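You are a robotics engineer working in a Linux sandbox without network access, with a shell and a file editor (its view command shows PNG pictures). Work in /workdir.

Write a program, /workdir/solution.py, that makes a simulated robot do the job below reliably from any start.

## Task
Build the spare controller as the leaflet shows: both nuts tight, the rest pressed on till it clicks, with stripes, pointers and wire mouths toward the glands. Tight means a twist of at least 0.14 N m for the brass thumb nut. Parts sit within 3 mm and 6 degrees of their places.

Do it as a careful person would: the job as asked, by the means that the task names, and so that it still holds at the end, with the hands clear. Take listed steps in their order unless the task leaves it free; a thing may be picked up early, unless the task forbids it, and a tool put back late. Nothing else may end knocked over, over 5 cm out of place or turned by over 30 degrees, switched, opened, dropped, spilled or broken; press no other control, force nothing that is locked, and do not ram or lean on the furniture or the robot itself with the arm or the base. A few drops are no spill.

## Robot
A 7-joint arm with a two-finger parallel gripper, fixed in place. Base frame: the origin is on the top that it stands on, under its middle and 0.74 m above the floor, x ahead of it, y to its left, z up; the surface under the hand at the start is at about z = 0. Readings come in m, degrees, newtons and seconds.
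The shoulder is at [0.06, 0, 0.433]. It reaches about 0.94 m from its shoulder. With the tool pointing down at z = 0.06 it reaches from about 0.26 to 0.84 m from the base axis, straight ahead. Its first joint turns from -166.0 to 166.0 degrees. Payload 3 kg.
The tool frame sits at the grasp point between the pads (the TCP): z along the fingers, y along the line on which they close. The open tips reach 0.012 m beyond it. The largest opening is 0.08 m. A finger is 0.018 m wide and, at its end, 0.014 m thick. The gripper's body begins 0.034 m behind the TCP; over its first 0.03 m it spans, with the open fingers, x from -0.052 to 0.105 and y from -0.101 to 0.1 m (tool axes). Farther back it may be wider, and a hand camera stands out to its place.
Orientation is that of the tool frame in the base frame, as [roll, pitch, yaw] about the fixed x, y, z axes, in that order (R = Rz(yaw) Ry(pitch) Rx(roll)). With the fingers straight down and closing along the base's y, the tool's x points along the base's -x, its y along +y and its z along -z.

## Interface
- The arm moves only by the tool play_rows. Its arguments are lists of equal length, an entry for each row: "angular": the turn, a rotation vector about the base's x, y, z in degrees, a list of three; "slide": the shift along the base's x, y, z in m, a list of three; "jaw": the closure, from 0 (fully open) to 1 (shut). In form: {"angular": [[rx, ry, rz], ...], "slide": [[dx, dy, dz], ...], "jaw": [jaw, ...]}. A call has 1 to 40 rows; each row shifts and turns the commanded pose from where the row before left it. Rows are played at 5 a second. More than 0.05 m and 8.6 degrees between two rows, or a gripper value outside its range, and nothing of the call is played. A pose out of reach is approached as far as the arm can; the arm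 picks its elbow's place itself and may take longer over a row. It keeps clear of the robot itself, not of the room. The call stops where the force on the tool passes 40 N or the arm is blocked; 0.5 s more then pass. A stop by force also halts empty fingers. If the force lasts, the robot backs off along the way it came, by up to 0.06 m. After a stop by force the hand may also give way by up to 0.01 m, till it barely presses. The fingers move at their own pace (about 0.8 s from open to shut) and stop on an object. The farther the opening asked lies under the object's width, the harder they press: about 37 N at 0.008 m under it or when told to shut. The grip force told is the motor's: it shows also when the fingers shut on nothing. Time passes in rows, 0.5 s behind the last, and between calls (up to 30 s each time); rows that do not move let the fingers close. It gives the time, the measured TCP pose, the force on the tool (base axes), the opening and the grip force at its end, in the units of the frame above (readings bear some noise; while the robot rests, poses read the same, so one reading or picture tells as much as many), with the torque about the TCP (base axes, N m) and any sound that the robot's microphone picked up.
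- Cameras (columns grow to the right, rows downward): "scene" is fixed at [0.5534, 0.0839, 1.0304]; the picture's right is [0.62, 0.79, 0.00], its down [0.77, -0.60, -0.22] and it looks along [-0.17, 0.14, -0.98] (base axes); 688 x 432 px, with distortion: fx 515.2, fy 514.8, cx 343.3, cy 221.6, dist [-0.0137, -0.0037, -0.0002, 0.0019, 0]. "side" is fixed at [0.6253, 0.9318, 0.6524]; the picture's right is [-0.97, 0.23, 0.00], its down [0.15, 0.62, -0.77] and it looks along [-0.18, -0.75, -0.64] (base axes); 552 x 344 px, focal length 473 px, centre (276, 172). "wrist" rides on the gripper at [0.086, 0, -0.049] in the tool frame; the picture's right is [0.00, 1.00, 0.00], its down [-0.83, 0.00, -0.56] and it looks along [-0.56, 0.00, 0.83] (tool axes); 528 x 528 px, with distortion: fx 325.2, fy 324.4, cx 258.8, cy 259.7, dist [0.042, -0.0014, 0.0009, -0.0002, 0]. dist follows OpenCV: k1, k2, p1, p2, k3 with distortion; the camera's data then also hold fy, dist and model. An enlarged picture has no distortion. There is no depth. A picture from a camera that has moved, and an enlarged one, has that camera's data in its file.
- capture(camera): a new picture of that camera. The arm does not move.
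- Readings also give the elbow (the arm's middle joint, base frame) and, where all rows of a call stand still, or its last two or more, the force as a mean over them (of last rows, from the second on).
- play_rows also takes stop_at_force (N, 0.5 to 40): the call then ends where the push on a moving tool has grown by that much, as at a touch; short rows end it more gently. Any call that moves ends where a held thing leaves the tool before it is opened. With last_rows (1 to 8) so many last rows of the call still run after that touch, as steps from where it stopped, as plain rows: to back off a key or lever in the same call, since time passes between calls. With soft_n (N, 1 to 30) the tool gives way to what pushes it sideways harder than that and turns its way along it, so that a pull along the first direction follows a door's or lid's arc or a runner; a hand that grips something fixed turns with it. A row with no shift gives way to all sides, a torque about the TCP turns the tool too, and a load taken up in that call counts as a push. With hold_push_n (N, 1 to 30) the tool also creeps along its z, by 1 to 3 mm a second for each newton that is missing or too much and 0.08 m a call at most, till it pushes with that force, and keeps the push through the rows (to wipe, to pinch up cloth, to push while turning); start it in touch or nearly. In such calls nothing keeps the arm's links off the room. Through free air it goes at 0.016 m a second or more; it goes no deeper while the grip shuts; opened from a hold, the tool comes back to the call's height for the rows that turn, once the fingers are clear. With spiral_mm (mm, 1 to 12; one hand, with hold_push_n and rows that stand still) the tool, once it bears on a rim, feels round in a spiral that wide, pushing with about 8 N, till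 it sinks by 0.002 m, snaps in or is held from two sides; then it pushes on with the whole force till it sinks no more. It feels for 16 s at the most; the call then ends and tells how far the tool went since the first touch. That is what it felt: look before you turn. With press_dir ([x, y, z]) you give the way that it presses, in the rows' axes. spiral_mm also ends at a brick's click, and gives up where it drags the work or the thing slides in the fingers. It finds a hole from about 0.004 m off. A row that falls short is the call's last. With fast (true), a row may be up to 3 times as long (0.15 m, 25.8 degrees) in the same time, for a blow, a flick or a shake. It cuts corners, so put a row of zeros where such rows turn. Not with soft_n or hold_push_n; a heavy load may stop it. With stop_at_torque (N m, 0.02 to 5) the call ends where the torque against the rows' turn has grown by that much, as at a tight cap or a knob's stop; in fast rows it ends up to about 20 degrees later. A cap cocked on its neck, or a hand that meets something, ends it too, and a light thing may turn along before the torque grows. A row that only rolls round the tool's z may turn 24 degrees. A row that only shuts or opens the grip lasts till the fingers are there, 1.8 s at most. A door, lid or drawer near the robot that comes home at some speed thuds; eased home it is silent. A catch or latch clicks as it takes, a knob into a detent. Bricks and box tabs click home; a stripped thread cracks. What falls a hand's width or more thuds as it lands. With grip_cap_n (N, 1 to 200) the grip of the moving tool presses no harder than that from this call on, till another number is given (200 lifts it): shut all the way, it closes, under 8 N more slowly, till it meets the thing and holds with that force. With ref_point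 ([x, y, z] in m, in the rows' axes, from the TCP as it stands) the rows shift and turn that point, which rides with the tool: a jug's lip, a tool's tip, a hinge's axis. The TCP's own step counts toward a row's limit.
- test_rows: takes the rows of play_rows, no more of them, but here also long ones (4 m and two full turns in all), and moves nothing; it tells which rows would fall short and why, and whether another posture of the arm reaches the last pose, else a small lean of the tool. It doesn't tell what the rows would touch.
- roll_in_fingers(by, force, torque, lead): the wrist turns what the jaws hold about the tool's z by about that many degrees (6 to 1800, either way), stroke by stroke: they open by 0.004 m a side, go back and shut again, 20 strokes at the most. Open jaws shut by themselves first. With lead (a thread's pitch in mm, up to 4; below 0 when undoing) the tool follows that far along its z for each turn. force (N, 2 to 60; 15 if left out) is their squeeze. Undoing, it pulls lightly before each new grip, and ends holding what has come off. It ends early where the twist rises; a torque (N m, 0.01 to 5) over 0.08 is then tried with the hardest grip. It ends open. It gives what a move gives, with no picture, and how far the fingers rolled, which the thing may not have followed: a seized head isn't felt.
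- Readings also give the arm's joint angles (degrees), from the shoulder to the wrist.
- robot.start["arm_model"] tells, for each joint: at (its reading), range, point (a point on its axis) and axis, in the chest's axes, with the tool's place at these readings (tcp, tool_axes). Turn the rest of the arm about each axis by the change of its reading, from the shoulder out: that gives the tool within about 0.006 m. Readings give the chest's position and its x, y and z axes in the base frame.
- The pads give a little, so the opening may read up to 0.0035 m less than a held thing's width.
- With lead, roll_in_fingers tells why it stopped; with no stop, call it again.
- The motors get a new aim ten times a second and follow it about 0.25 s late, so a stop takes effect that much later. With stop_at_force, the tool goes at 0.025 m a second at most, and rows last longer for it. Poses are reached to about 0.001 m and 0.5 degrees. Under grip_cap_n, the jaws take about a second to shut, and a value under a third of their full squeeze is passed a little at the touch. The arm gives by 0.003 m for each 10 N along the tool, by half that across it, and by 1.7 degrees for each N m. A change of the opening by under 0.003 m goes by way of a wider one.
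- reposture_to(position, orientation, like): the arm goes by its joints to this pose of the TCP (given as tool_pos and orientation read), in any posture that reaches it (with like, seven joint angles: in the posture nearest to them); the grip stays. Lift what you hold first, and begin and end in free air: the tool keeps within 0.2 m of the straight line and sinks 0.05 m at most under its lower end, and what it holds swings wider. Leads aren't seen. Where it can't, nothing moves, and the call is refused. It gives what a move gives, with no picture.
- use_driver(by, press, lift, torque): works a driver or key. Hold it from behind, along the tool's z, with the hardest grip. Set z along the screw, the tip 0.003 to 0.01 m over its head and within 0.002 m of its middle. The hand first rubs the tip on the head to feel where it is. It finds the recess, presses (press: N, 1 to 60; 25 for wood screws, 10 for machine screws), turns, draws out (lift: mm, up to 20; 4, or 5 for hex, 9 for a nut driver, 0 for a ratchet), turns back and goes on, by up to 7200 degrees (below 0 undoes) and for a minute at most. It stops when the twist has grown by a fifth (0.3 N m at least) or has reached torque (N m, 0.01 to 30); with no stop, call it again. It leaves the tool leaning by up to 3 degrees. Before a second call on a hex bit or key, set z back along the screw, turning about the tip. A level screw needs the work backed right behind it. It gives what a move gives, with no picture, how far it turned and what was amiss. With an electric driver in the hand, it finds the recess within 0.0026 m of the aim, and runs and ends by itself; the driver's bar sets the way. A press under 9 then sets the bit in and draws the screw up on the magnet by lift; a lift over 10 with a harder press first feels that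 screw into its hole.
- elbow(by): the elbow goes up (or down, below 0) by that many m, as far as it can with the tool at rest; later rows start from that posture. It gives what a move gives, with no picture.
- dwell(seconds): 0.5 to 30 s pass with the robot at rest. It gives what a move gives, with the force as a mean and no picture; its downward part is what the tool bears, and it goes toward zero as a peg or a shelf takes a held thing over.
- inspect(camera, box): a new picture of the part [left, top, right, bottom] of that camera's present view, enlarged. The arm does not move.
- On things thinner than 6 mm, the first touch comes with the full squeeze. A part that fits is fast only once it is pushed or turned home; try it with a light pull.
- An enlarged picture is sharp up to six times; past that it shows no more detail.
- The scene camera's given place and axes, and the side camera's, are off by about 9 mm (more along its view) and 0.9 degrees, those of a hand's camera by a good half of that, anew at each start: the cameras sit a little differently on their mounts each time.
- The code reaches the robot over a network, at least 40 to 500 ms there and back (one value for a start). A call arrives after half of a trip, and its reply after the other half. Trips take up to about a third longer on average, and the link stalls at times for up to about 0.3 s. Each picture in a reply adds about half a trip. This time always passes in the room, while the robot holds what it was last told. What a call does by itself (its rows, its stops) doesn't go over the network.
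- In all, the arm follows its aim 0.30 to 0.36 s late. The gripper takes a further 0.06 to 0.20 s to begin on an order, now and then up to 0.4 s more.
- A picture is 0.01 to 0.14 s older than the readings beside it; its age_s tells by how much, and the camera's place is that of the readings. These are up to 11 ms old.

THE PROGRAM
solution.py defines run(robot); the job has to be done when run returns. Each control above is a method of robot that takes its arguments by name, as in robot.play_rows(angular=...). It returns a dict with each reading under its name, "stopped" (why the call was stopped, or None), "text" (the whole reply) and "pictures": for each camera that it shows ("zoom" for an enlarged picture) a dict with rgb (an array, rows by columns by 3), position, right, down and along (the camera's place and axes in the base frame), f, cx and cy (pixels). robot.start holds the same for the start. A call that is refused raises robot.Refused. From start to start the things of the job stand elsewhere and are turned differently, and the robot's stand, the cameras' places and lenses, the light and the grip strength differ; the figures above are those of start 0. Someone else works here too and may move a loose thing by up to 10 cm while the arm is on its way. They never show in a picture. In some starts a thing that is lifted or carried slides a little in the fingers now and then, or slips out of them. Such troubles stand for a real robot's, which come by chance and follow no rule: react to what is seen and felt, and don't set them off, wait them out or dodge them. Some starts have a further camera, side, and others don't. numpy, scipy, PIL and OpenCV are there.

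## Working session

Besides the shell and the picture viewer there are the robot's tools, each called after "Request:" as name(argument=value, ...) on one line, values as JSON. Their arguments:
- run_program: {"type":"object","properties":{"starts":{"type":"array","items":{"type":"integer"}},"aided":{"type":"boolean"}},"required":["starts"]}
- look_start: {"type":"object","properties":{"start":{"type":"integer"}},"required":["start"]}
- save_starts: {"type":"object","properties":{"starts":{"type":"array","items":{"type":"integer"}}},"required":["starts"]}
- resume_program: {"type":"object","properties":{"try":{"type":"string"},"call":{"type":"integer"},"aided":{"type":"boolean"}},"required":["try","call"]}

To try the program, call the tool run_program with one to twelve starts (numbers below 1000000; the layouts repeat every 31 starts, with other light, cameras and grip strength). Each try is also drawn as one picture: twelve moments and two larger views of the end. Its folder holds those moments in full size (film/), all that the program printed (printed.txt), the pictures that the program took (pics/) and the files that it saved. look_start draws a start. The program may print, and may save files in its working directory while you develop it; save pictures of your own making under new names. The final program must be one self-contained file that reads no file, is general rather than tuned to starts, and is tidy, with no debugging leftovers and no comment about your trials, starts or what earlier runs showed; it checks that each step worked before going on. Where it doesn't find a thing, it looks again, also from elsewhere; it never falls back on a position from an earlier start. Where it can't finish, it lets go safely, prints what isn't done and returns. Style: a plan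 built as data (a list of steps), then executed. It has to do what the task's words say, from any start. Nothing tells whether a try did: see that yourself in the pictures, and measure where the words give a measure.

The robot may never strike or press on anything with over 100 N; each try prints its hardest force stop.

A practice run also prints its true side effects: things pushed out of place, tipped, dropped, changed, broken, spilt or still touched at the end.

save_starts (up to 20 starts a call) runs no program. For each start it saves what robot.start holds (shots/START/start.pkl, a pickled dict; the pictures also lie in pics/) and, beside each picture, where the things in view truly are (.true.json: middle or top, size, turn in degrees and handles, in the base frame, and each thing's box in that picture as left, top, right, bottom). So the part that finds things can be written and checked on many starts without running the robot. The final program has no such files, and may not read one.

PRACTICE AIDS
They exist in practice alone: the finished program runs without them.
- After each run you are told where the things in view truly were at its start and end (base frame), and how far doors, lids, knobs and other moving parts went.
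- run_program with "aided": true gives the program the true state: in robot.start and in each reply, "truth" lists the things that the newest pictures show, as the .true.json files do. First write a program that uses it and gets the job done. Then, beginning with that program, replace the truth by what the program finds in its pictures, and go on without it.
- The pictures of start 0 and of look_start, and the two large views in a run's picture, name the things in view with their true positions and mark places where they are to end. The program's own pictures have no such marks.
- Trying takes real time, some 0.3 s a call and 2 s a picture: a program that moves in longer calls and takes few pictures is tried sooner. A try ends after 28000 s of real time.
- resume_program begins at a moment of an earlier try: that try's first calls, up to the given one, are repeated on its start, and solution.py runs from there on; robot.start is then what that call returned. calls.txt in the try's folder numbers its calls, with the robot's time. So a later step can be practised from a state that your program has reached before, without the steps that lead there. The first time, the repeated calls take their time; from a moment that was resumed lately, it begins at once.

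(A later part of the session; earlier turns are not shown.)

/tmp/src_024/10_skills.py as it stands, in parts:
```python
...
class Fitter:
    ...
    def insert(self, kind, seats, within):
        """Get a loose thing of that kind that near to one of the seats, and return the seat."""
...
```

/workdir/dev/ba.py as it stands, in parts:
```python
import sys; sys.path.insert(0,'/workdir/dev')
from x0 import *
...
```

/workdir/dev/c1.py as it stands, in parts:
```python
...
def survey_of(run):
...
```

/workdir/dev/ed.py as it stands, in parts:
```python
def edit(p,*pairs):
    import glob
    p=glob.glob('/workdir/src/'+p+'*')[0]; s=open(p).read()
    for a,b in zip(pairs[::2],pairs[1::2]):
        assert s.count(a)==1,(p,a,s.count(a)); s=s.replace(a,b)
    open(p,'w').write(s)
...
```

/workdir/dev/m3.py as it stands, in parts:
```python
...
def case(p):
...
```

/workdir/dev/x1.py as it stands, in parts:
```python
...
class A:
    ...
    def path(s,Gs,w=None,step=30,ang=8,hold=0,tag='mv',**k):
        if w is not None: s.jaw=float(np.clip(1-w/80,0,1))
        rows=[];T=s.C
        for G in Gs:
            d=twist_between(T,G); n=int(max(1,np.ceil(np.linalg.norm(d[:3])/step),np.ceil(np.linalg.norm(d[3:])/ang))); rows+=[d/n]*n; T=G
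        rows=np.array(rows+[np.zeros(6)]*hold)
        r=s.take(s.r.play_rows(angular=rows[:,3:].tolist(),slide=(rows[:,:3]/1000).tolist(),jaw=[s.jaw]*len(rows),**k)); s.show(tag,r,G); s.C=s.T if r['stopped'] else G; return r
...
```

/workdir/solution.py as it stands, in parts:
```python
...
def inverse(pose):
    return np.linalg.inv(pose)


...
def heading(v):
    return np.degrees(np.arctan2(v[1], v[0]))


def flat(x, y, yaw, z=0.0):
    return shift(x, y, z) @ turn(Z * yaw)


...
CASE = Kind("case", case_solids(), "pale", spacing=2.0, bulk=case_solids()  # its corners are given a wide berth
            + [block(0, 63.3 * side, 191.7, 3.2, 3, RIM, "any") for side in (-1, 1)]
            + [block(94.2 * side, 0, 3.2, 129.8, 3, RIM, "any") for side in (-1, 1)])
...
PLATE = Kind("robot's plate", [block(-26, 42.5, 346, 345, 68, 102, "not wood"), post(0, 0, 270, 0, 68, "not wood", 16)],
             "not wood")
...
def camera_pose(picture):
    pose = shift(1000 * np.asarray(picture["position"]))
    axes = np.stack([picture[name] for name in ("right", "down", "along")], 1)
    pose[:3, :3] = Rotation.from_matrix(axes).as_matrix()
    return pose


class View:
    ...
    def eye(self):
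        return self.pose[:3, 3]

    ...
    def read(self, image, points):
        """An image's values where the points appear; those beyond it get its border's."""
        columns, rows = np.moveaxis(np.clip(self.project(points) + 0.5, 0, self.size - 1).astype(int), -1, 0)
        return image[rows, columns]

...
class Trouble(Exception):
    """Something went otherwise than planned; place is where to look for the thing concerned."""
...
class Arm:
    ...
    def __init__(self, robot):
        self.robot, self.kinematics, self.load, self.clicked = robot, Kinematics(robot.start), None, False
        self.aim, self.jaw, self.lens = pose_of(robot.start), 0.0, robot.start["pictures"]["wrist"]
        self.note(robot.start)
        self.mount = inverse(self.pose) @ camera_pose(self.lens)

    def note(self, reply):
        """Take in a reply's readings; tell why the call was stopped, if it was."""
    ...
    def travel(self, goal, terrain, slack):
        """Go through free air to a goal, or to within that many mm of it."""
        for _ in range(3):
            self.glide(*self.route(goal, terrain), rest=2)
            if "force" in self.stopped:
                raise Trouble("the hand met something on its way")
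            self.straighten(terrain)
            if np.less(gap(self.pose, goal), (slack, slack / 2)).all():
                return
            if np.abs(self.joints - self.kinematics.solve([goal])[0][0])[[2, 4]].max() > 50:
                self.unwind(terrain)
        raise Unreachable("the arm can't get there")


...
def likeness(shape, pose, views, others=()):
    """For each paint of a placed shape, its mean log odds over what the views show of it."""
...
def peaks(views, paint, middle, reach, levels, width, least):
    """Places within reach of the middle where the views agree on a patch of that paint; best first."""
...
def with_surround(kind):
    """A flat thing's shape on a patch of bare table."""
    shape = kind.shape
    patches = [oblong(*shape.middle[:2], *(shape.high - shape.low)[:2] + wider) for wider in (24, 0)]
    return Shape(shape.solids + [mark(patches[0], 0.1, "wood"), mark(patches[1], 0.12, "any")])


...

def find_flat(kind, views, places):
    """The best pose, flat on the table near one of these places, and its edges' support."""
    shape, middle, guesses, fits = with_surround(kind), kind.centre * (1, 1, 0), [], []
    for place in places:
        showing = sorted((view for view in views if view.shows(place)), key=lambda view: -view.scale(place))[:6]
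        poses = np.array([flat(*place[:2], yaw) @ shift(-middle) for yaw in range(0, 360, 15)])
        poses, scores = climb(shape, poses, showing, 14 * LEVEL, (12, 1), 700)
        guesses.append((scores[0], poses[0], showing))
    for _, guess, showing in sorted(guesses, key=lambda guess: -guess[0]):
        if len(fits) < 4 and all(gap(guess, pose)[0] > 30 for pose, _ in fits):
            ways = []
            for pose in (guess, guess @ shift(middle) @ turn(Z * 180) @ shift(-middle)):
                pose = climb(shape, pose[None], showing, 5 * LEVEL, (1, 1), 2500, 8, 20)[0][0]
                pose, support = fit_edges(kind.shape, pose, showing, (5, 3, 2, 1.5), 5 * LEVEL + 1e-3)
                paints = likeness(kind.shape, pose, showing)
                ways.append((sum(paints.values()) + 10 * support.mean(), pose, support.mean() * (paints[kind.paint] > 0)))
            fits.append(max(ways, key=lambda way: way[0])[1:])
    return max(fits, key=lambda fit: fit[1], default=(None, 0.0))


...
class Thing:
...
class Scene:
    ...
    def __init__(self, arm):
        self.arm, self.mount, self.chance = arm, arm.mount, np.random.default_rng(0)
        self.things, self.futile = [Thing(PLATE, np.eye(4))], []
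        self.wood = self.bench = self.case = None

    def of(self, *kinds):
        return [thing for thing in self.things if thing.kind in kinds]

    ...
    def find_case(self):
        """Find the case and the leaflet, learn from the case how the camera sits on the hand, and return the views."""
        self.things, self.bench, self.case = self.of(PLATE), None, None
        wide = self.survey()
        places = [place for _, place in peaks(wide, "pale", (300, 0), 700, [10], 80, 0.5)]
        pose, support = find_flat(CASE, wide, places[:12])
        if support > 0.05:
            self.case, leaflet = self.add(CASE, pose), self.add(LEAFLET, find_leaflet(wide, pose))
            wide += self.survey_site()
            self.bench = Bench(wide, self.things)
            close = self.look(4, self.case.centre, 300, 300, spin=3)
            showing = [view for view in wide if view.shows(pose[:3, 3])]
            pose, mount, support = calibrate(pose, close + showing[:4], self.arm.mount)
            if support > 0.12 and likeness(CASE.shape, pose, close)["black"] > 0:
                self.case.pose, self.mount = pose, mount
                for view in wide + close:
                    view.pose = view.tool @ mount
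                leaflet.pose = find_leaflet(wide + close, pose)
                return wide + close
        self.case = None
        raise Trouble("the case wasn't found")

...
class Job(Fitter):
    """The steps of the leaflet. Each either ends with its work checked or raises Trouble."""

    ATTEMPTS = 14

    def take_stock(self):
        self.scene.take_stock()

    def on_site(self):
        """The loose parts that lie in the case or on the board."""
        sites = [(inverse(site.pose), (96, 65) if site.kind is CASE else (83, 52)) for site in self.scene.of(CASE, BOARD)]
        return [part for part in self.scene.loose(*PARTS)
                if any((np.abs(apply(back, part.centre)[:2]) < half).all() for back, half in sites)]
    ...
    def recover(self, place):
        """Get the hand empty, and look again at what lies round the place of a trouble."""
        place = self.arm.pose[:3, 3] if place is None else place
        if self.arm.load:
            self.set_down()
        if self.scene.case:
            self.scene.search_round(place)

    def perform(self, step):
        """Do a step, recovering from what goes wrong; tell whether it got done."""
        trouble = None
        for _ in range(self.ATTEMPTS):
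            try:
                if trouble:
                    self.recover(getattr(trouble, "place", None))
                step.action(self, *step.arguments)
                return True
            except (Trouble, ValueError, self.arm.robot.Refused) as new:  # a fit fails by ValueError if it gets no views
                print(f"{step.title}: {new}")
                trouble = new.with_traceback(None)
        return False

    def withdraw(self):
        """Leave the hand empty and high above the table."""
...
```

```bash
cd /workdir && python3 - <<'E'
import sys; sys.path.insert(0,'/workdir/dev'); from ed import *
edit('07','''def find_flat(kind, views, places):
    """The best pose, flat on the table near one of these places, and its edges' support."""
''','''def find_flat(kind, views, places, rivals=4):
    """The best pose, flat on the table near one of these places, and its edges' support.

    The edges decide between that many rivals that the colours bear out most."""
''','if len(fits) < 4 and all(','if len(fits) < rivals and all(')
edit('08','''        self.things, self.futile = [Thing(PLATE, np.eye(4))], []
''','''        self.things, self.futile, self.case_confirmed = [Thing(PLATE, np.eye(4))], [], False
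''','''        self.things, self.bench, self.case = self.of(PLATE), None, None
''','''        self.things, self.bench, self.case, self.case_confirmed = self.of(PLATE), None, None, False
''','''find_flat(CASE, wide, places[:12])
        if support > 0.05:
''','''find_flat(CASE, wide, places[:12], rivals=1)
        if support > 0.04 and likeness(with_surround(CASE), pose, wide)["wood"] > -0.4:
''','''                self.case.pose, self.mount = pose, mount
''','''                self.case.pose, self.mount, self.case_confirmed = pose, mount, True
''','''        self.case = None
        raise Trouble("the case wasn't found")''','''        raise Trouble("the case wasn't found")''')
edit('06','''        self.note(robot.start)
        self.mount = inverse(self.pose) @ camera_pose(self.lens)
''','''        self.note(robot.start)
        self.mount, self.bumps = inverse(self.pose) @ camera_pose(self.lens), 0
''','''            if "force" in self.stopped:
                raise Trouble("the hand met''','''            if "force" in self.stopped:
                self.bumps += 1
                raise Trouble("the hand met''')
edit('11','    ATTEMPTS = 14\n','    ATTEMPTS, BUMPS = 14, 3  # the job is given up after so many attempts at a step, or bumps on the way\n',
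'        if self.scene.case:\n','        if self.scene.case_confirmed:\n',
'''                trouble = new.with_traceback(None)
''','''                trouble = new.with_traceback(None)
            if self.arm.bumps >= self.BUMPS:
                break
''')
E
./mk; diff solution.py keep/solution_052.py; cd dev; export OMP_NUM_THREADS=1; cat > c3.py <<'E'
from c1 import *
for r in sys.argv[1:]:
    V,w=survey_of(r)
    pose,sup=find_flat(CASE,V,[p for _,p in peaks(V,'pale',(300,0),700,[10],80,0.5)][:12],rivals=1)
    print(r,pose[:2,3].round(),round(heading(pose[:3,0])),round(sup,2),round(likeness(with_surround(CASE),pose,V)['wood'],2),round(likeness(with_surround(CASE),flat(184,-476,45),V)['wood'],2))
E
(python3 c3.py 056_start186 056_start182 051_start175 048_start149 050_start166 & python3 c3.py 056_start184 051_start170 051_start178 051_start190 051_start174; wait)
```

```text
699c699
<         self.mount, self.bumps = inverse(self.pose) @ camera_pose(self.lens), 0
---
>         self.mount = inverse(self.pose) @ camera_pose(self.lens)
849d848
<                 self.bumps += 1
1030,1033c1029,1030
< def find_flat(kind, views, places, rivals=4):
<     """The best pose, flat on the table near one of these places, and its edges' support.
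< 
<     The edges decide between that many rivals that the colours bear out most."""
---
> def find_flat(kind, views, places):
>     """The best pose, flat on the table near one of these places, and its edges' support."""
1041c1038
<         if len(fits) < rivals and all(gap(guess, pose)[0] > 30 for pose, _ in fits):
---
>         if len(fits) < 4 and all(gap(guess, pose)[0] > 30 for pose, _ in fits):
1312c1309
<         self.things, self.futile, self.case_confirmed = [Thing(PLATE, np.eye(4))], [], False
---
>         self.things, self.futile = [Thing(PLATE, np.eye(4))], []
1436c1433
<         self.things, self.bench, self.case, self.case_confirmed = self.of(PLATE), None, None, False
---
>         self.things, self.bench, self.case = self.of(PLATE), None, None
1439,1440c1436,1437
<         pose, support = find_flat(CASE, wide, places[:12], rivals=1)
<         if support > 0.04 and likeness(with_surround(CASE), pose, wide)["wood"] > -0.4:
---
>         pose, support = find_flat(CASE, wide, places[:12])
>         if support > 0.05:
1448c1445
<                 self.case.pose, self.mount, self.case_confirmed = pose, mount, True
---
>                 self.case.pose, self.mount = pose, mount
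1452a1450
>         self.case = None
2235c2233
<     ATTEMPTS, BUMPS = 14, 3  # the job is given up after so many attempts at a step, or bumps on the way
---
>     ATTEMPTS = 14
2324c2322
<         if self.scene.case_confirmed:
---
>         if self.scene.case:
2339,2340d2336
<             if self.arm.bumps >= self.BUMPS:
<                 break
056_start186 [539. 206.] -135 0.09 0.08 -0.96
056_start182 [432.  51.] -46 0.07 0.36 -0.83
051_start175 [463.  17.] -44 0.13 0.09 -0.73
048_start149 [545. 205.] -135 0.09 0.38 -1.02
050_start166 [311. 333.] 0 0.15 0.15 -1.09
056_start184 [547. 144.] -135 0.09 0.16 -0.33
051_start170 [548.  82.] -135 0.11 0.06 -0.25
051_start178 [459. 343.] 0 0.09 0.09 -2.07
051_start190 [359. 280.] 0 0.2 0.41 -1.68
051_start174 [ 284. -369.] -91 0.11 0.36 -0.65
```

```bash
cd /workdir; cp solution.py keep/solution_057.py; python -c "import ast;ast.parse(open('solution.py').read());print('ok')"; wc -l solution.py; diff keep/solution_052.py solution.py
```

```text
ok
2380 solution.py
699c699
<         self.mount = inverse(self.pose) @ camera_pose(self.lens)
---
>         self.mount, self.bumps = inverse(self.pose) @ camera_pose(self.lens), 0
848a849
>                 self.bumps += 1
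1029,1030c1030,1033
< def find_flat(kind, views, places):
<     """The best pose, flat on the table near one of these places, and its edges' support."""
---
> def find_flat(kind, views, places, rivals=4):
>     """The best pose, flat on the table near one of these places, and its edges' support.
> 
>     The edges decide between that many rivals that the colours bear out most."""
1038c1041
<         if len(fits) < 4 and all(gap(guess, pose)[0] > 30 for pose, _ in fits):
---
>         if len(fits) < rivals and all(gap(guess, pose)[0] > 30 for pose, _ in fits):
1309c1312
<         self.things, self.futile = [Thing(PLATE, np.eye(4))], []
---
>         self.things, self.futile, self.case_confirmed = [Thing(PLATE, np.eye(4))], [], False
1433c1436
<         self.things, self.bench, self.case = self.of(PLATE), None, None
---
>         self.things, self.bench, self.case, self.case_confirmed = self.of(PLATE), None, None, False
1436,1437c1439,1440
<         pose, support = find_flat(CASE, wide, places[:12])
<         if support > 0.05:
---
>         pose, support = find_flat(CASE, wide, places[:12], rivals=1)
>         if support > 0.04 and likeness(with_surround(CASE), pose, wide)["wood"] > -0.4:
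1445c1448
<                 self.case.pose, self.mount = pose, mount
---
>                 self.case.pose, self.mount, self.case_confirmed = pose, mount, True
1450d1452
<         self.case = None
2233c2235
<     ATTEMPTS = 14
---
>     ATTEMPTS, BUMPS = 14, 3  # the job is given up after so many attempts at a step, or bumps on the way
2322c2324
<         if self.scene.case:
---
>         if self.scene.case_confirmed:
2336a2339,2340
>             if self.arm.bumps >= self.BUMPS:
>                 break
```

Request:
run_program(starts=[186,189,191,192,193,194,195,196,197,198,217])

```text
start 186: the program ran to its end; ended at 2308 s after 851 calls; force stops 0; side effects: none; picture: runs/058_start186/film.png
truly, at the start (base frame, m): circuit board middle [0.531, 0.401, 0.013], turned -143.0 degrees; capacitor middle [0.373, -0.146, 0.011], turned 50.0 degrees; capacitor middle [0.348, 0.112, 0.011], turned 8.0 degrees; relay middle [0.405, 0.19, 0.009], turned -177.0 degrees; blade fuse middle [0.279, 0.218, 0.004], turned 96.0 degrees; two-way terminal plug middle [0.251, 0.062, 0.012], turned 76.0 degrees; three-way terminal plug middle [0.554, 0.211, 0.02], turned 6.0 degrees; four-way terminal plug middle [0.457, -0.082, 0.012], turned 66.0 degrees; control knob middle [0.421, 0.335, 0.009], turned -123.0 degrees; control knob middle [0.652, 0.17, 0.009], turned 37.0 degrees; brass thumb nut middle [0.445, 0.286, 0.01], turned 143.0 degrees; brass thumb nut middle [0.708, 0.276, 0.01], turned -28.0 degrees; short parts holder middle [0.424, 0.0, 0.007], turned -135.0 degrees; leaflet middle [0.711, 0.016, 0.133], turned -134.0 degrees; pump casing middle [0.237, -0.216, 0.065], turned -135.0 degrees; long parts holder middle [0.35, 0.046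, 0.007], turned -135.0 degrees
truly, at the end (base frame, m): circuit board middle [0.548, 0.215, 0.029], turned -135.0 degrees; capacitor middle [0.574, 0.194, 0.04], turned -135.0 degrees; capacitor middle [0.596, 0.216, 0.04], turned -135.0 degrees; relay middle [0.583, 0.253, 0.035], turned -135.0 degrees; blade fuse middle [0.521, 0.188, 0.033], turned 45.0 degrees; two-way terminal plug middle [0.557, 0.275, 0.031], turned -135.0 degrees; three-way terminal plug middle [0.531, 0.249, 0.032], turned -135.0 degrees; four-way terminal plug middle [0.5, 0.218, 0.031], turned -135.0 degrees; control knob middle [0.525, 0.144, 0.035], turned -135.0 degrees; control knob middle [0.548, 0.166, 0.035], turned -134.0 degrees; brass thumb nut middle [0.487, 0.175, 0.027], turned 85.0 degrees; brass thumb nut middle [0.624, 0.241, 0.027], turned -82.0 degrees; long parts holder middle [0.35, 0.046, 0.007], turned -135.0 degrees; short parts holder middle [0.424, 0.0, 0.007], turned -135.0 degrees; leaflet middle [0.711, 0.016, 0.133], turned -134.0 degrees
both capacitors: the capacitor isn't where it was put
both capacitors: the capacitor doesn't sit in its place
both capacitors: the capacitor isn't where it was expected
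The controller is built.

start 189: the program ran to its end; ended at 2077 s after 884 calls; force stops 0; side effects: none; picture: runs/058_start189/film.png
truly, at the start (base frame, m): circuit board middle [0.155, 0.387, 0.013], turned -179.0 degrees; capacitor middle [0.28, 0.248, 0.011], turned -14.0 degrees; capacitor middle [0.412, 0.384, 0.019], turned -96.0 degrees; relay middle [0.653, 0.463, 0.012], turned -156.0 degrees; blade fuse middle [0.637, 0.198, 0.004], turned 112.0 degrees; two-way terminal plug middle [0.389, 0.343, 0.02], turned 91.0 degrees; three-way terminal plug middle [0.521, 0.289, 0.012], turned 152.0 degrees; four-way terminal plug middle [0.384, 0.149, 0.012], turned -41.0 degrees; control knob middle [0.509, 0.223, 0.009], turned -155.0 degrees; control knob middle [0.395, 0.456, 0.009], turned -146.0 degrees; brass thumb nut middle [0.329, 0.461, 0.01], turned 92.0 degrees; brass thumb nut middle [0.461, 0.149, 0.01], turned -55.0 degrees; leaflet middle [0.489, 0.59, 0.133], turned -2.0 degrees
truly, at the end (base frame, m): circuit board middle [0.409, 0.336, 0.029], turned 0.0 degrees; capacitor middle [0.405, 0.369, 0.04], turned 0.0 degrees; capacitor middle [0.373, 0.369, 0.04], turned 0.0 degrees; relay middle [0.357, 0.334, 0.035], turned 0.0 degrees; blade fuse middle [0.447, 0.336, 0.033], turned 0.0 degrees; two-way terminal plug middle [0.359, 0.3, 0.032], turned 1.0 degrees; three-way terminal plug middle [0.397, 0.3, 0.031], turned 0.0 degrees; four-way terminal plug middle [0.442, 0.3, 0.031], turned 0.0 degrees; control knob middle [0.443, 0.37, 0.035], turned 1.0 degrees; control knob middle [0.475, 0.37, 0.035], turned 2.0 degrees; brass thumb nut middle [0.338, 0.371, 0.027], turned 69.0 degrees;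 brass thumb nut middle [0.482, 0.321, 0.027], turned -53.0 degrees; leaflet middle [0.489, 0.59, 0.133], turned -2.0 degrees
both capacitors: the capacitor isn't where it was put
The controller is built.

start 191: the program ran to its end; ended at 1628 s after 732 calls; force stops 0; side effects: none; picture: runs/058_start191/film.png
truly, at the start (base frame, m): circuit board middle [0.414, 0.146, 0.013], turned -90.0 degrees; capacitor middle [0.232, 0.356, 0.011], turned 168.0 degrees; capacitor middle [0.776, 0.218, 0.011], turned -96.0 degrees; relay middle [0.513, 0.141, 0.009], turned -141.0 degrees; blade fuse middle [0.755, 0.446, 0.004], turned 118.0 degrees; two-way terminal plug middle [0.489, 0.31, 0.02], turned -67.0 degrees; three-way terminal plug middle [0.826, 0.287, 0.012], turned -179.0 degrees; four-way terminal plug middle [0.517, 0.389, 0.012], turned 92.0 degrees; control knob middle [0.058, 0.407, 0.009], turned 19.0 degrees; control knob middle [0.351, 0.439, 0.009], turned -148.0 degrees; brass thumb nut middle [0.5, 0.231, 0.01], turned -28.0 degrees; brass thumb nut middle [0.56, 0.203, 0.01], turned -83.0 degrees; long parts holder middle [0.67, 0.315, 0.007], turned 0.0 degrees; leaflet middle [0.463, 0.595, 0.133], turned 1.0 degrees; short parts holder middle [0.65, 0.4, 0.007], turned 0.0 degrees
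truly, at the end (base frame, m): circuit board middle [0.41, 0.335, 0.029], turned 0.0 degrees; capacitor middle [0.406, 0.367, 0.04], turned 0.0 degrees; capacitor middle [0.374, 0.367, 0.04], turned 0.0 degrees; relay middle [0.358, 0.332, 0.036], turned -180.0 degrees; blade fuse middle [0.448, 0.335, 0.034], turned 0.0 degrees; two-way terminal plug middle [0.36, 0.298, 0.031], turned 0.0 degrees; three-way terminal plug middle [0.398, 0.299, 0.031], turned 0.0 degrees; four-way terminal plug middle [0.443, 0.298, 0.031], turned 0.0 degrees; control knob middle [0.476, 0.369, 0.035], turned 0.0 degrees; control knob middle [0.444, 0.369, 0.035], turned 2.0 degrees; brass thumb nut middle [0.482, 0.321, 0.027], turned -16.0 degrees; brass thumb nut middle [0.338, 0.371, 0.027], turned 172.0 degrees; leaflet middle [0.463, 0.595, 0.133], turned 1.0 degrees
board onto the studs: the circuit board isn't where it was expected
both nuts tight: the thumb nut has slipped out of the fingers
The controller is built.

start 192: the program ran to its end; ended at 2004 s after 809 calls; force stops 0; side effects: none; picture: runs/058_start192/film.png
truly, at the start (base frame, m): circuit board middle [0.232, 0.663, 0.013], turned -114.0 degrees; capacitor middle [0.217, 0.24, 0.011], turned -149.0 degrees; capacitor middle [0.461, 0.337, 0.011], turned -46.0 degrees; relay middle [0.407, -0.012, 0.009], turned 153.0 degrees; blade fuse middle [0.22, 0.491, 0.004], turned -179.0 degrees; two-way terminal plug middle [0.192, 0.427, 0.012], turned 116.0 degrees; three-way terminal plug middle [0.355, 0.418, 0.02], turned 40.0 degrees; four-way terminal plug middle [0.231, 0.324, 0.012], turned 108.0 degrees; control knob middle [0.465, 0.42, 0.009], turned 3.0 degrees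; control knob middle [0.45, 0.727, 0.009], turned 82.0 degrees; brass thumb nut middle [0.237, 0.137, 0.01], turned 50.0 degrees; brass thumb nut middle [0.449, 0.354, 0.01], turned -84.0 degrees
truly, at the end (base frame, m): circuit board middle [0.335, 0.441, 0.029], turned -90.0 degrees; capacitor middle [0.368, 0.477, 0.04], turned -90.0 degrees; capacitor middle [0.368, 0.445, 0.04], turned -90.0 degrees; relay middle [0.333, 0.492, 0.036], turned 90.0 degrees; blade fuse middle [0.335, 0.403, 0.033], turned 90.0 degrees; two-way terminal plug middle [0.3, 0.491, 0.032], turned -90.0 degrees; three-way terminal plug middle [0.299, 0.453, 0.031], turned -90.0 degrees; four-way terminal plug middle [0.299, 0.409, 0.031], turned -90.0 degrees; control knob middle [0.369, 0.375, 0.035], turned -91.0 degrees; control knob middle [0.369, 0.407, 0.035], turned -91.0 degrees; brass thumb nut middle [0.321, 0.368, 0.027], turned 81.0 degrees; brass thumb nut middle [0.371, 0.512, 0.027], turned -154.0 degrees; long parts holder middle [0.315, 0.18, 0.007], turned -90.0 degrees; short parts holder middle [0.4, 0.2, 0.007], turned -90.0 degrees; leaflet middle [0.589, 0.44, 0.133], turned -90.0 degrees
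both capacitors: the capacitor has slipped out of the fingers
relay: the relay has slipped out of the fingers
both knobs: the knob has slipped out of the fingers
The controller is built.

start 193: the program ran to its end; ended at 1447 s after 657 calls; force stops 0; side effects: none; picture: runs/058_start193/film.png
truly, at the start (base frame, m): circuit board middle [0.127, 0.349, 0.013], turned -26.0 degrees; capacitor middle [0.37, 0.333, 0.011], turned 47.0 degrees; capacitor middle [0.713, 0.383, 0.011], turned 66.0 degrees; relay middle [0.474, 0.196, 0.02], turned -100.0 degrees; blade fuse middle [0.378, 0.268, 0.022], turned 70.0 degrees; two-way terminal plug middle [0.511, 0.068, 0.012], turned 51.0 degrees; three-way terminal plug middle [0.651, 0.054, 0.012], turned 82.0 degrees; four-way terminal plug middle [0.765, 0.139, 0.012], turned -31.0 degrees; control knob middle [0.463, 0.125, 0.009], turned 34.0 degrees; control knob middle [0.253, 0.298, 0.009], turned 158.0 degrees; brass thumb nut middle [0.289, 0.094, 0.01], turned 32.0 degrees; brass thumb nut middle [0.591, 0.136, 0.01], turned -78.0 degrees; long parts holder middle [0.72, 0.215, 0.007], turned 0.0 degrees
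truly, at the end (base frame, m): circuit board middle [0.46, 0.235, 0.029], turned 0.0 degrees; capacitor middle [0.455, 0.268, 0.04], turned 0.0 degrees; capacitor middle [0.422, 0.268, 0.04], turned 0.0 degrees; relay middle [0.408, 0.233, 0.035], turned 0.0 degrees; blade fuse middle [0.498, 0.235, 0.033], turned 0.0 degrees; two-way terminal plug middle [0.41, 0.199, 0.032], turned 0.0 degrees; three-way terminal plug middle [0.448, 0.199, 0.031], turned 1.0 degrees; four-way terminal plug middle [0.492, 0.199, 0.031], turned 1.0 degrees; control knob middle [0.493, 0.269, 0.035], turned 2.0 degrees; control knob middle [0.525, 0.269, 0.035], turned 0.0 degrees; brass thumb nut middle [0.388, 0.271, 0.027], turned 3.0 degrees; brass thumb nut middle [0.532, 0.221, 0.027], turned -90.0 degrees; leaflet middle [0.46, 0.489, 0.133], turned 0.0 degrees
both capacitors: the capacitor has slipped out of the fingers
The controller is built.

start 194: the program ran to its end; ended at 1714 s after 742 calls; force stops 0; side effects: none; picture: runs/058_start194/film.png
truly, at the start (base frame, m): circuit board middle [0.295, 0.177, 0.013], turned -140.0 degrees; capacitor middle [0.45, -0.104, 0.019], turned 83.0 degrees; capacitor middle [0.351, -0.158, 0.011], turned -98.0 degrees; relay middle [0.839, -0.263, 0.009], turned -170.0 degrees; blade fuse middle [0.445, -0.201, 0.004], turned -179.0 degrees; two-way terminal plug middle [0.588, -0.401, 0.012], turned 175.0 degrees; three-way terminal plug middle [0.375, -0.2, 0.012], turned -69.0 degrees; four-way terminal plug middle [0.567, -0.335, 0.012], turned 149.0 degrees; control knob middle [0.585, -0.06, 0.009], turned 84.0 degrees; control knob middle [0.398, -0.161, 0.009], turned 31.0 degrees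; brass thumb nut middle [0.495, -0.238, 0.01], turned -133.0 degrees; brass thumb nut middle [0.542, 0.047, 0.01], turned 44.0 degrees; leaflet middle [0.646, 0.127, 0.133], turned -45.0 degrees; short parts holder middle [0.672, -0.177, 0.007], turned -45.0 degrees
truly, at the end (base frame, m): circuit board middle [0.456, -0.053, 0.029], turned -45.0 degrees; capacitor middle [0.454, -0.004, 0.04], turned -45.0 degrees; capacitor middle [0.476, -0.026, 0.04], turned -45.0 degrees; relay middle [0.418, -0.017, 0.036], turned 135.0 degrees; blade fuse middle [0.483, -0.08, 0.034], turned -45.0 degrees; two-way terminal plug middle [0.395, -0.043, 0.031], turned -45.0 degrees; three-way terminal plug middle [0.422, -0.07, 0.031], turned -45.0 degrees; four-way terminal plug middle [0.453, -0.101, 0.031], turned -45.0 degrees; control knob middle [0.527, -0.076, 0.035], turned -45.0 degrees; control knob middle [0.504, -0.053, 0.035], turned -43.0 degrees; brass thumb nut middle [0.497, -0.114, 0.027], turned -171.0 degrees; brass thumb nut middle [0.431, 0.023, 0.027], turned 17.0 degrees; leaflet middle [0.646, 0.127, 0.133], turned -45.0 degrees; long parts holder middle [0.626, -0.251, 0.007], turned -45.0 degrees; short parts holder middle [0.671, -0.18, 0.007], turned -45.0 degrees
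both capacitors: the capacitor has slipped out of the fingers
The controller is built.

start 195: the program ran to its end; ended at 1659 s after 663 calls; force stops 0; side effects: none; picture: runs/058_start195/film.png
truly, at the start (base frame, m): circuit board middle [0.2, 0.291, 0.013], turned -123.0 degrees; capacitor middle [0.433, 0.119, 0.011], turned -175.0 degrees; capacitor middle [0.613, 0.177, 0.011], turned 172.0 degrees; relay middle [0.617, 0.381, 0.016], turned 73.0 degrees; blade fuse middle [0.535, 0.165, 0.004], turned 20.0 degrees; two-way terminal plug middle [0.506, 0.187, 0.007], turned 14.0 degrees; three-way terminal plug middle [0.435, 0.398, 0.012], turned -1.0 degrees; four-way terminal plug middle [0.73, 0.129, 0.012], turned -85.0 degrees; control knob middle [0.332, 0.185, 0.009], turned 168.0 degrees; control knob middle [0.285, 0.095, 0.009], turned -13.0 degrees; brass thumb nut middle [0.383, 0.096, 0.01], turned 127.0 degrees; brass thumb nut middle [0.515, 0.039, 0.01], turned 131.0 degrees; leaflet middle [0.44, 0.54, 0.133], turned -2.0 degrees
truly, at the end (base frame, m): circuit board middle [0.409, 0.285, 0.029], turned 0.0 degrees; capacitor middle [0.373, 0.318, 0.041], turned 0.0 degrees; capacitor middle [0.406, 0.318, 0.04], turned 0.0 degrees; relay middle [0.357, 0.283, 0.035], turned -180.0 degrees; blade fuse middle [0.447, 0.285, 0.034], turned 0.0 degrees; two-way terminal plug middle [0.359, 0.25, 0.032], turned 0.0 degrees; three-way terminal plug middle [0.398, 0.249, 0.031], turned 0.0 degrees; four-way terminal plug middle [0.442, 0.249, 0.031], turned 0.0 degrees; control knob middle [0.443, 0.319, 0.035], turned 1.0 degrees; control knob middle [0.475, 0.32, 0.035], turned 1.0 degrees; brass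 thumb nut middle [0.338, 0.321, 0.027], turned 147.0 degrees; brass thumb nut middle [0.482, 0.271, 0.027], turned 177.0 degrees; leaflet middle [0.44, 0.54, 0.133], turned -2.0 degrees
both capacitors: the capacitor has slipped out of the fingers
The controller is built.

start 196: the program ran to its end; ended at 1313 s after 572 calls; force stops 0; side effects: none; picture: runs/058_start196/film.png
truly, at the start (base frame, m): circuit board middle [0.777, 0.379, 0.013], turned -116.0 degrees; capacitor middle [0.3, 0.132, 0.011], turned -85.0 degrees; capacitor middle [0.306, -0.188, 0.011], turned -125.0 degrees; relay middle [0.399, 0.057, 0.009], turned -24.0 degrees; blade fuse middle [0.483, 0.367, 0.004], turned -153.0 degrees; two-way terminal plug middle [0.242, -0.063, 0.012], turned 19.0 degrees; three-way terminal plug middle [0.317, -0.124, 0.012], turned 10.0 degrees; four-way terminal plug middle [0.321, 0.067, 0.012], turned -41.0 degrees; control knob middle [0.816, 0.235, 0.009], turned -159.0 degrees; control knob middle [0.524, 0.231, 0.009], turned 73.0 degrees; brass thumb nut middle [0.711, 0.132, 0.01], turned 141.0 degrees; brass thumb nut middle [0.379, 0.127, 0.01], turned 106.0 degrees; short parts holder middle [0.495, -0.071, 0.007], turned -135.0 degrees; long parts holder middle [0.421, -0.025, 0.007], turned -135.0 degrees; leaflet middle [0.78, -0.053, 0.133], turned -137.0 degrees; pump casing middle [0.308, -0.286, 0.065], turned -135.0 degrees
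truly, at the end (base frame, m): circuit board middle [0.618, 0.145, 0.029], turned -135.0 degrees; capacitor middle [0.667, 0.146, 0.04], turned -135.0 degrees; capacitor middle [0.644, 0.124, 0.04], turned -135.0 degrees; relay middle [0.654, 0.183, 0.036], turned 45.0 degrees; blade fuse middle [0.591, 0.118, 0.033], turned 45.0 degrees; two-way terminal plug middle [0.628, 0.206, 0.031], turned -135.0 degrees; three-way terminal plug middle [0.601, 0.179, 0.031], turned -135.0 degrees; four-way terminal plug middle [0.57, 0.148, 0.031], turned -135.0 degrees; control knob middle [0.595, 0.074, 0.035], turned -136.0 degrees; control knob middle [0.618, 0.096, 0.035], turned -135.0 degrees; brass thumb nut middle [0.695, 0.17, 0.027], turned 157.0 degrees; brass thumb nut middle [0.558, 0.104, 0.027], turned 110.0 degrees; long parts holder middle [0.421, -0.025, 0.007], turned -135.0 degrees; short parts holder middle [0.495, -0.071, 0.007], turned -135.0 degrees
The controller is built.

start 197: the program ran to its end; ended at 1872 s after 783 calls; force stops 0; side effects: none; picture: runs/058_start197/film.png
truly, at the start (base frame, m): circuit board middle [0.067, 0.293, 0.013], turned 30.0 degrees; capacitor middle [0.203, 0.402, 0.011], turned -178.0 degrees; capacitor middle [0.654, 0.51, 0.011], turned -170.0 degrees; relay middle [0.688, 0.458, 0.009], turned -139.0 degrees; blade fuse middle [0.556, 0.337, 0.008], turned 95.0 degrees; two-way terminal plug middle [0.252, 0.311, 0.02], turned 160.0 degrees; three-way terminal plug middle [0.264, 0.351, 0.02], turned 179.0 degrees; four-way terminal plug middle [0.583, 0.454, 0.012], turned -162.0 degrees; control knob middle [0.336, 0.221, 0.009], turned -176.0 degrees; control knob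 middle [0.019, 0.474, 0.009], turned 117.0 degrees; brass thumb nut middle [-0.003, 0.518, 0.01], turned -177.0 degrees; brass thumb nut middle [0.475, 0.073, 0.01], turned 67.0 degrees; leaflet middle [0.315, 0.584, 0.133], turned -2.0 degrees
truly, at the end (base frame, m): circuit board middle [0.31, 0.335, 0.029], turned -1.0 degrees; capacitor middle [0.305, 0.368, 0.04], turned -1.0 degrees; capacitor middle [0.273, 0.368, 0.04], turned -1.0 degrees; relay middle [0.258, 0.333, 0.035], turned 179.0 degrees; blade fuse middle [0.348, 0.334, 0.033], turned -1.0 degrees; two-way terminal plug middle [0.259, 0.299, 0.031], turned -1.0 degrees; three-way terminal plug middle [0.298, 0.299, 0.031], turned -1.0 degrees; four-way terminal plug middle [0.342, 0.298, 0.031], turned -1.0 degrees; control knob middle [0.376, 0.368, 0.035], turned 4.0 degrees; control knob middle [0.344, 0.368, 0.035], turned -1.0 degrees; brass thumb nut middle [0.238, 0.371, 0.027], turned 164.0 degrees; brass thumb nut middle [0.382, 0.321, 0.027], turned 50.0 degrees; leaflet middle [0.315, 0.584, 0.133], turned -2.0 degrees
both capacitors: something is under the hand
relay: the relay isn't where it was expected
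The controller is built.

start 198: the program ran to its end; ended at 1821 s after 745 calls; force stops 0; side effects: none; picture: runs/058_start198/film.png
truly, at the start (base frame, m): circuit board middle [0.107, 0.323, 0.013], turned -161.0 degrees; capacitor middle [0.335, 0.11, 0.011], turned 155.0 degrees; capacitor middle [0.44, 0.385, 0.029], turned 145.0 degrees; relay middle [0.459, 0.208, 0.009], turned -171.0 degrees; blade fuse middle [0.376, 0.323, 0.012], turned -150.0 degrees; two-way terminal plug middle [0.406, 0.217, 0.012], turned 84.0 degrees; three-way terminal plug middle [0.799, 0.27, 0.012], turned 21.0 degrees; four-way terminal plug middle [0.436, 0.281, 0.02], turned 0.0 degrees; control knob middle [0.297, 0.44, 0.009], turned 26.0 degrees; control knob middle [0.125, 0.438, 0.009], turned -127.0 degrees; brass thumb nut middle [0.488, 0.287, 0.01], turned -81.0 degrees; brass thumb nut middle [0.231, 0.396, 0.01], turned -124.0 degrees; leaflet middle [0.234, 0.588, 0.133], turned -3.0 degrees; short parts holder middle [0.6, 0.4, 0.007], turned 0.0 degrees
truly, at the end (base frame, m): circuit board middle [0.361, 0.335, 0.029], turned 0.0 degrees; capacitor middle [0.324, 0.368, 0.04], turned 0.0 degrees; capacitor middle [0.357, 0.368, 0.041], turned 0.0 degrees; relay middle [0.308, 0.333, 0.035], turned 180.0 degrees; blade fuse middle [0.399, 0.334, 0.033], turned 0.0 degrees; two-way terminal plug middle [0.31, 0.299, 0.031], turned 0.0 degrees; three-way terminal plug middle [0.349, 0.299, 0.031], turned 0.0 degrees; four-way terminal plug middle [0.393, 0.298, 0.031], turned 0.0 degrees; control knob middle [0.427, 0.368, 0.035], turned -2.0 degrees; control knob middle [0.395, 0.368, 0.035], turned 1.0 degrees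; brass thumb nut middle [0.432, 0.321, 0.027], turned -106.0 degrees; brass thumb nut middle [0.288, 0.371, 0.027], turned -153.0 degrees; leaflet middle [0.234, 0.588, 0.133], turned -3.0 degrees; short parts holder middle [0.598, 0.401, 0.007], turned 0.0 degrees
board onto the studs: the capacitor has slipped out of the fingers
board onto the studs: the circuit board has slipped out of the fingers
board onto the studs: the circuit board leaves the fingers no room
board onto the studs: the circuit board leaves the fingers no room
The controller is built.

start 217: the program ran to its end; ended at 1517 s after 699 calls; force stops 0; side effects: none; picture: runs/058_start217/film.png
truly, at the start (base frame, m): circuit board middle [0.531, 0.401, 0.013], turned -143.0 degrees; capacitor middle [0.373, -0.146, 0.011], turned 50.0 degrees; capacitor middle [0.348, 0.112, 0.011], turned 8.0 degrees; relay middle [0.405, 0.19, 0.009], turned -177.0 degrees; blade fuse middle [0.279, 0.218, 0.004], turned 96.0 degrees; two-way terminal plug middle [0.251, 0.062, 0.012], turned 76.0 degrees; three-way terminal plug middle [0.554, 0.211, 0.02], turned 6.0 degrees; four-way terminal plug middle [0.457, -0.082, 0.012], turned 66.0 degrees; control knob middle [0.421, 0.335, 0.009], turned -123.0 degrees; control knob middle [0.652, 0.17, 0.009], turned 37.0 degrees; brass thumb nut middle [0.445, 0.286, 0.01], turned 143.0 degrees; brass thumb nut middle [0.708, 0.276, 0.01], turned -28.0 degrees; long parts holder middle [0.35, 0.046, 0.007], turned -135.0 degrees
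truly, at the end (base frame, m): circuit board middle [0.547, 0.215, 0.029], turned -135.0 degrees; capacitor middle [0.574, 0.195, 0.041], turned -135.0 degrees; capacitor middle [0.596, 0.218, 0.04], turned -135.0 degrees; relay middle [0.582, 0.254, 0.036], turned 45.0 degrees; blade fuse middle [0.52, 0.188, 0.034], turned -135.0 degrees; two-way terminal plug middle [0.557, 0.276, 0.031], turned -135.0 degrees; three-way terminal plug middle [0.53, 0.249, 0.031], turned -135.0 degrees; four-way terminal plug middle [0.5, 0.218, 0.031], turned -134.0 degrees; control knob middle [0.548, 0.167, 0.035], turned -134.0 degrees; control knob middle [0.525, 0.144, 0.035], turned -135.0 degrees; brass thumb nut middle [0.487, 0.175, 0.027], turned 123.0 degrees; brass thumb nut middle [0.624, 0.241, 0.027], turned -93.0 degrees; long parts holder middle [0.35, 0.046, 0.007], turned -135.0 degrees; short parts holder middle [0.424, 0.0, 0.007], turned -135.0 degrees; leaflet middle [0.711, 0.016, 0.133], turned -134.0 degrees
board onto the studs: the 3-way plug wasn't caught by the fingers
relay: the relay has slipped out of the fingers
fuse: the fuse has slipped out of the fingers
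The controller is built.
```

```bash
cd /workdir; cmp solution.py keep/solution_057.py && echo same; cat dev/judge.py; grep -nE "open\(|np\.load|imread|imwrite|pickle|truth|savez|\.save\(|TODO|debug|DEBUG|start [0-9]|trial" solution.py; grep -n "print(" solution.py; grep -nE "^(import|from) " solution.py; sed -n 1,30p solution.py; sed -n 2225,2380p solution.py
```

```text
same
import sys,numpy as np
PL=[[(-36,33),(-4,33)]]*2+[[(-52,-2)],[(38,0)],[(-50,-36)],[(-12,-36)],[(32,-36)]]+[[(34,34),(66,34)]]*2+[[(-72,36),(72,-14)]]*2
ZZ=[40.3,40.3,35.3,33.5,31.3,31.3,31.3,35,35,27,27]; SY=[360,360,180,180,360,360,360,360,360,0,0]
for l in sys.stdin:
    n,*v=l.split(); v=np.array(v,float).reshape(12,4); b=v[0]; a=np.radians(b[3]); R=np.array([[np.cos(a),-np.sin(a)],[np.sin(a),np.cos(a)]])
    e=[(min(np.linalg.norm((p[:2]-b[:2])@R-q) for q in pl),abs(p[2]-z),abs((p[3]-b[3]+s/2)%s-s/2) if s else 0) for p,pl,z,s in zip(v[1:],PL,ZZ,SY)]
    print(n,'board z',b[2],'worst xy, z, turn:',np.max(e,0).round(1))
2337:                print(f"{step.title}: {new}")
2380:    print("Not done: " + "; ".join(step.title for step in left) if left else "The controller is built.")
1:import contextlib
2:import functools
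3:import itertools
4:import re
5:from types import SimpleNamespace
7:import cv2
8:import numpy as np
9:from scipy.optimize import least_squares
10:from scipy.spatial.transform import Rotation
import contextlib
import functools
import itertools
import re
from types import SimpleNamespace

import cv2
import numpy as np
from scipy.optimize import least_squares
from scipy.spatial.transform import Rotation

# ---------------------------------------------------------------- geometry
# Lengths are in mm and angles in degrees. A pose is a 4 x 4 matrix.

X, Y, Z = np.eye(3)


def unit(v):
    return v / np.maximum(np.linalg.norm(v, axis=-1, keepdims=True), 1e-12)


def shift(*xyz):
    pose = np.eye(4)
    pose[:3, 3] = np.hstack(xyz)
    return pose


def turn(rotvec):
    pose = np.eye(4)
    pose[:3, :3] = cv2.Rodrigues(np.radians(np.asarray(rotvec, float)))[0]
            scene.lose(thing, "isn't in its place")
        thing.pose = pose
        return in_seat(kind, pose, seat)


# ---------------------------------------------------------------- the job

class Job(Fitter):
    """The steps of the leaflet. Each either ends with its work checked or raises Trouble."""

    ATTEMPTS, BUMPS = 14, 3  # the job is given up after so many attempts at a step, or bumps on the way

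    def take_stock(self):
        self.scene.take_stock()

    def on_site(self):
        """The loose parts that lie in the case or on the board."""
        sites = [(inverse(site.pose), (96, 65) if site.kind is CASE else (83, 52)) for site in self.scene.of(CASE, BOARD)]
        return [part for part in self.scene.loose(*PARTS)
                if any((np.abs(apply(back, part.centre)[:2]) < half).all() for back, half in sites)]

    def supply(self, kind, seats, put, is_in=in_seat):
        """Get a loose thing of that kind into one of the seats, clearing the site for it; return it and its seat."""
        scene = self.scene
        for _ in range(12):
            for thing, seat in itertools.product(scene.loose(kind), seats):
                if is_in(kind, thing.pose, seat):
                    return thing, seat
            if strays := [part for part in self.on_site() if part.kind is not kind]:
                self.fetch(strays)
                continue
            if not scene.loose(kind):
                scene.search_table()
            if not scene.loose(kind):
                raise Trouble(f"no {kind.name} is to be seen")
            if kind is BOARD:
                scene.restudy(scene.loose(BOARD)[0])
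            seat = self.fetch(self.on_site() or scene.loose(kind), seats, put)
            if seat is not None:
                return self.let_go(2.2 if put == self.press_in else 4), seat
        raise Trouble(f"no way was found to get the {kind.name} into its place")

    def free_seats(self, kind, places):
        seats = [self.scene.of(BOARD)[0].pose @ shift(place) for place in places]
        taken = [part.seat for part in self.scene.of(kind) if not part.loose]
        return [seat for seat in seats if all(gap(seat, other)[0] > 8 for other in taken)]

    def set_board(self):
        board, seat = self.supply(BOARD, [self.scene.case.pose @ shift(0, 0, POST)], lambda seat: self.enter(seat, 3))
        if not self.sits(board, seat, 3):
            raise Trouble("the board doesn't lie on its posts")
        board.seat = seat

    def fasten(self, kind, *places):
        while seats := self.free_seats(kind, places):
            nut, seat = self.supply(kind, seats, lambda seat: self.enter(seat, 7), on_stud)
            tight = self.screw(seat)
            if not (self.sits(nut, seat) and tight):
                raise Trouble("the nut isn't tight on the board")
            nut.seat = seat

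    def check_board(self):
        """Measure the board where the nuts have left it."""
        board = self.scene.of(BOARD)[0]
        views = self.scene.look(4, board.centre, 250, 240, spin=2)
        pose, seen = fit_seated(BOARD, board.pose, views, self.scene.around(board.centre, but=board))
        if not (seen and in_seat(BOARD, pose, board.seat)):
            raise Trouble("the board isn't seen on its posts")
        board.pose = pose

    def press_on(self, kind, *places):
        while seats := self.free_seats(kind, places):
            part, seat = self.supply(kind, seats, self.press_in)
            if not (self.clicked(seat) and self.sits(part, seat)):
                self.press_with_tips(part, seat)
                if not self.sits(part, seat):
                    raise Trouble(f"the {kind.name} doesn't sit in its place")
            if not self.clicked(seat):
                self.fetch([part])
                raise Trouble(f"the {kind.name} didn't click and was taken off again")
            part.pose = part.seat = seat

    def check_parts(self, *steps):
        """Look the pressed parts over, and do these steps again for any that has left its seat."""
        scene = self.scene
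        views = scene.look(3, scene.of(BOARD)[0].centre + 10 * Z, 230, 190)
        for part in [part for part in scene.of(*PARTS) if not part.loose and part.kind is not NUT]:
            pose, seen = fit_seated(part.kind, part.seat, views, scene.around(part.centre, but=part))
            if not (seen and in_seat(part.kind, pose, part.seat)):
                seat, part.seat = part.seat, None
                part.seat = seat if self.sits(part, seat) else None
        for step in steps:
            step.action(self, *step.arguments)

    def recover(self, place):
        """Get the hand empty, and look again at what lies round the place of a trouble."""
        place = self.arm.pose[:3, 3] if place is None else place
        if self.arm.load:
            self.set_down()
        if self.scene.case_confirmed:
            self.scene.search_round(place)

    def perform(self, step):
        """Do a step, recovering from what goes wrong; tell whether it got done."""
        trouble = None
        for _ in range(self.ATTEMPTS):
            try:
                if trouble:
                    self.recover(getattr(trouble, "place", None))
                step.action(self, *step.arguments)
                return True
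            except (Trouble, ValueError, self.arm.robot.Refused) as new:  # a fit fails by ValueError if it gets no views
                print(f"{step.title}: {new}")
                trouble = new.with_traceback(None)
            if self.arm.bumps >= self.BUMPS:
                break
        return False

    def withdraw(self):
        """Leave the hand empty and high above the table."""
        for put_away in (self.set_down, self.set_down, self.set_down_here, self.set_down_here):
            with contextlib.suppress(Trouble):
                if self.arm.load:
                    put_away()
                self.scene.go(turn(Z * heading(self.arm.pose[:3, 3])) @ shift(430, 0, 330) @ pointing_down(180), slack=40)
                return


def step(title, action, *arguments):
    return SimpleNamespace(title=title, action=action, arguments=arguments)


PRESSINGS = [  # places are in the board's frame
    step("both capacitors", Job.press_on, CAPACITOR, (-36, 33, SOCKET), (-4, 33, SOCKET)),
    step("relay", Job.press_on, RELAY, (-52, -2, SOCKET)),
    step("fuse", Job.press_on, FUSE, (38, 0, SOCKET)),
    step("two-way plug", Job.press_on, PLUGS[2], (-50, -36, SOCKET)),
    step("three-way plug", Job.press_on, PLUGS[3], (-12, -36, SOCKET)),
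    step("four-way plug", Job.press_on, PLUGS[4], (32, -36, SOCKET)),
    step("both knobs", Job.press_on, KNOB, (34, 34, 10.5), (66, 34, 10.5)),
]
PLAN = [
    step("find the things", Job.take_stock),
    step("board onto the studs", Job.set_board),
    step("both nuts tight", Job.fasten, NUT, *((x, y, 2) for x, y in STUDS)),
    step("check of the board", Job.check_board),
    *PRESSINGS,
    step("last check", Job.check_parts, *PRESSINGS),
]


def run(robot):
    job = Job(robot)
    left = list(itertools.dropwhile(job.perform, PLAN))
    job.withdraw()
    print("Not done: " + "; ".join(step.title for step in left) if left else "The controller is built.")
```

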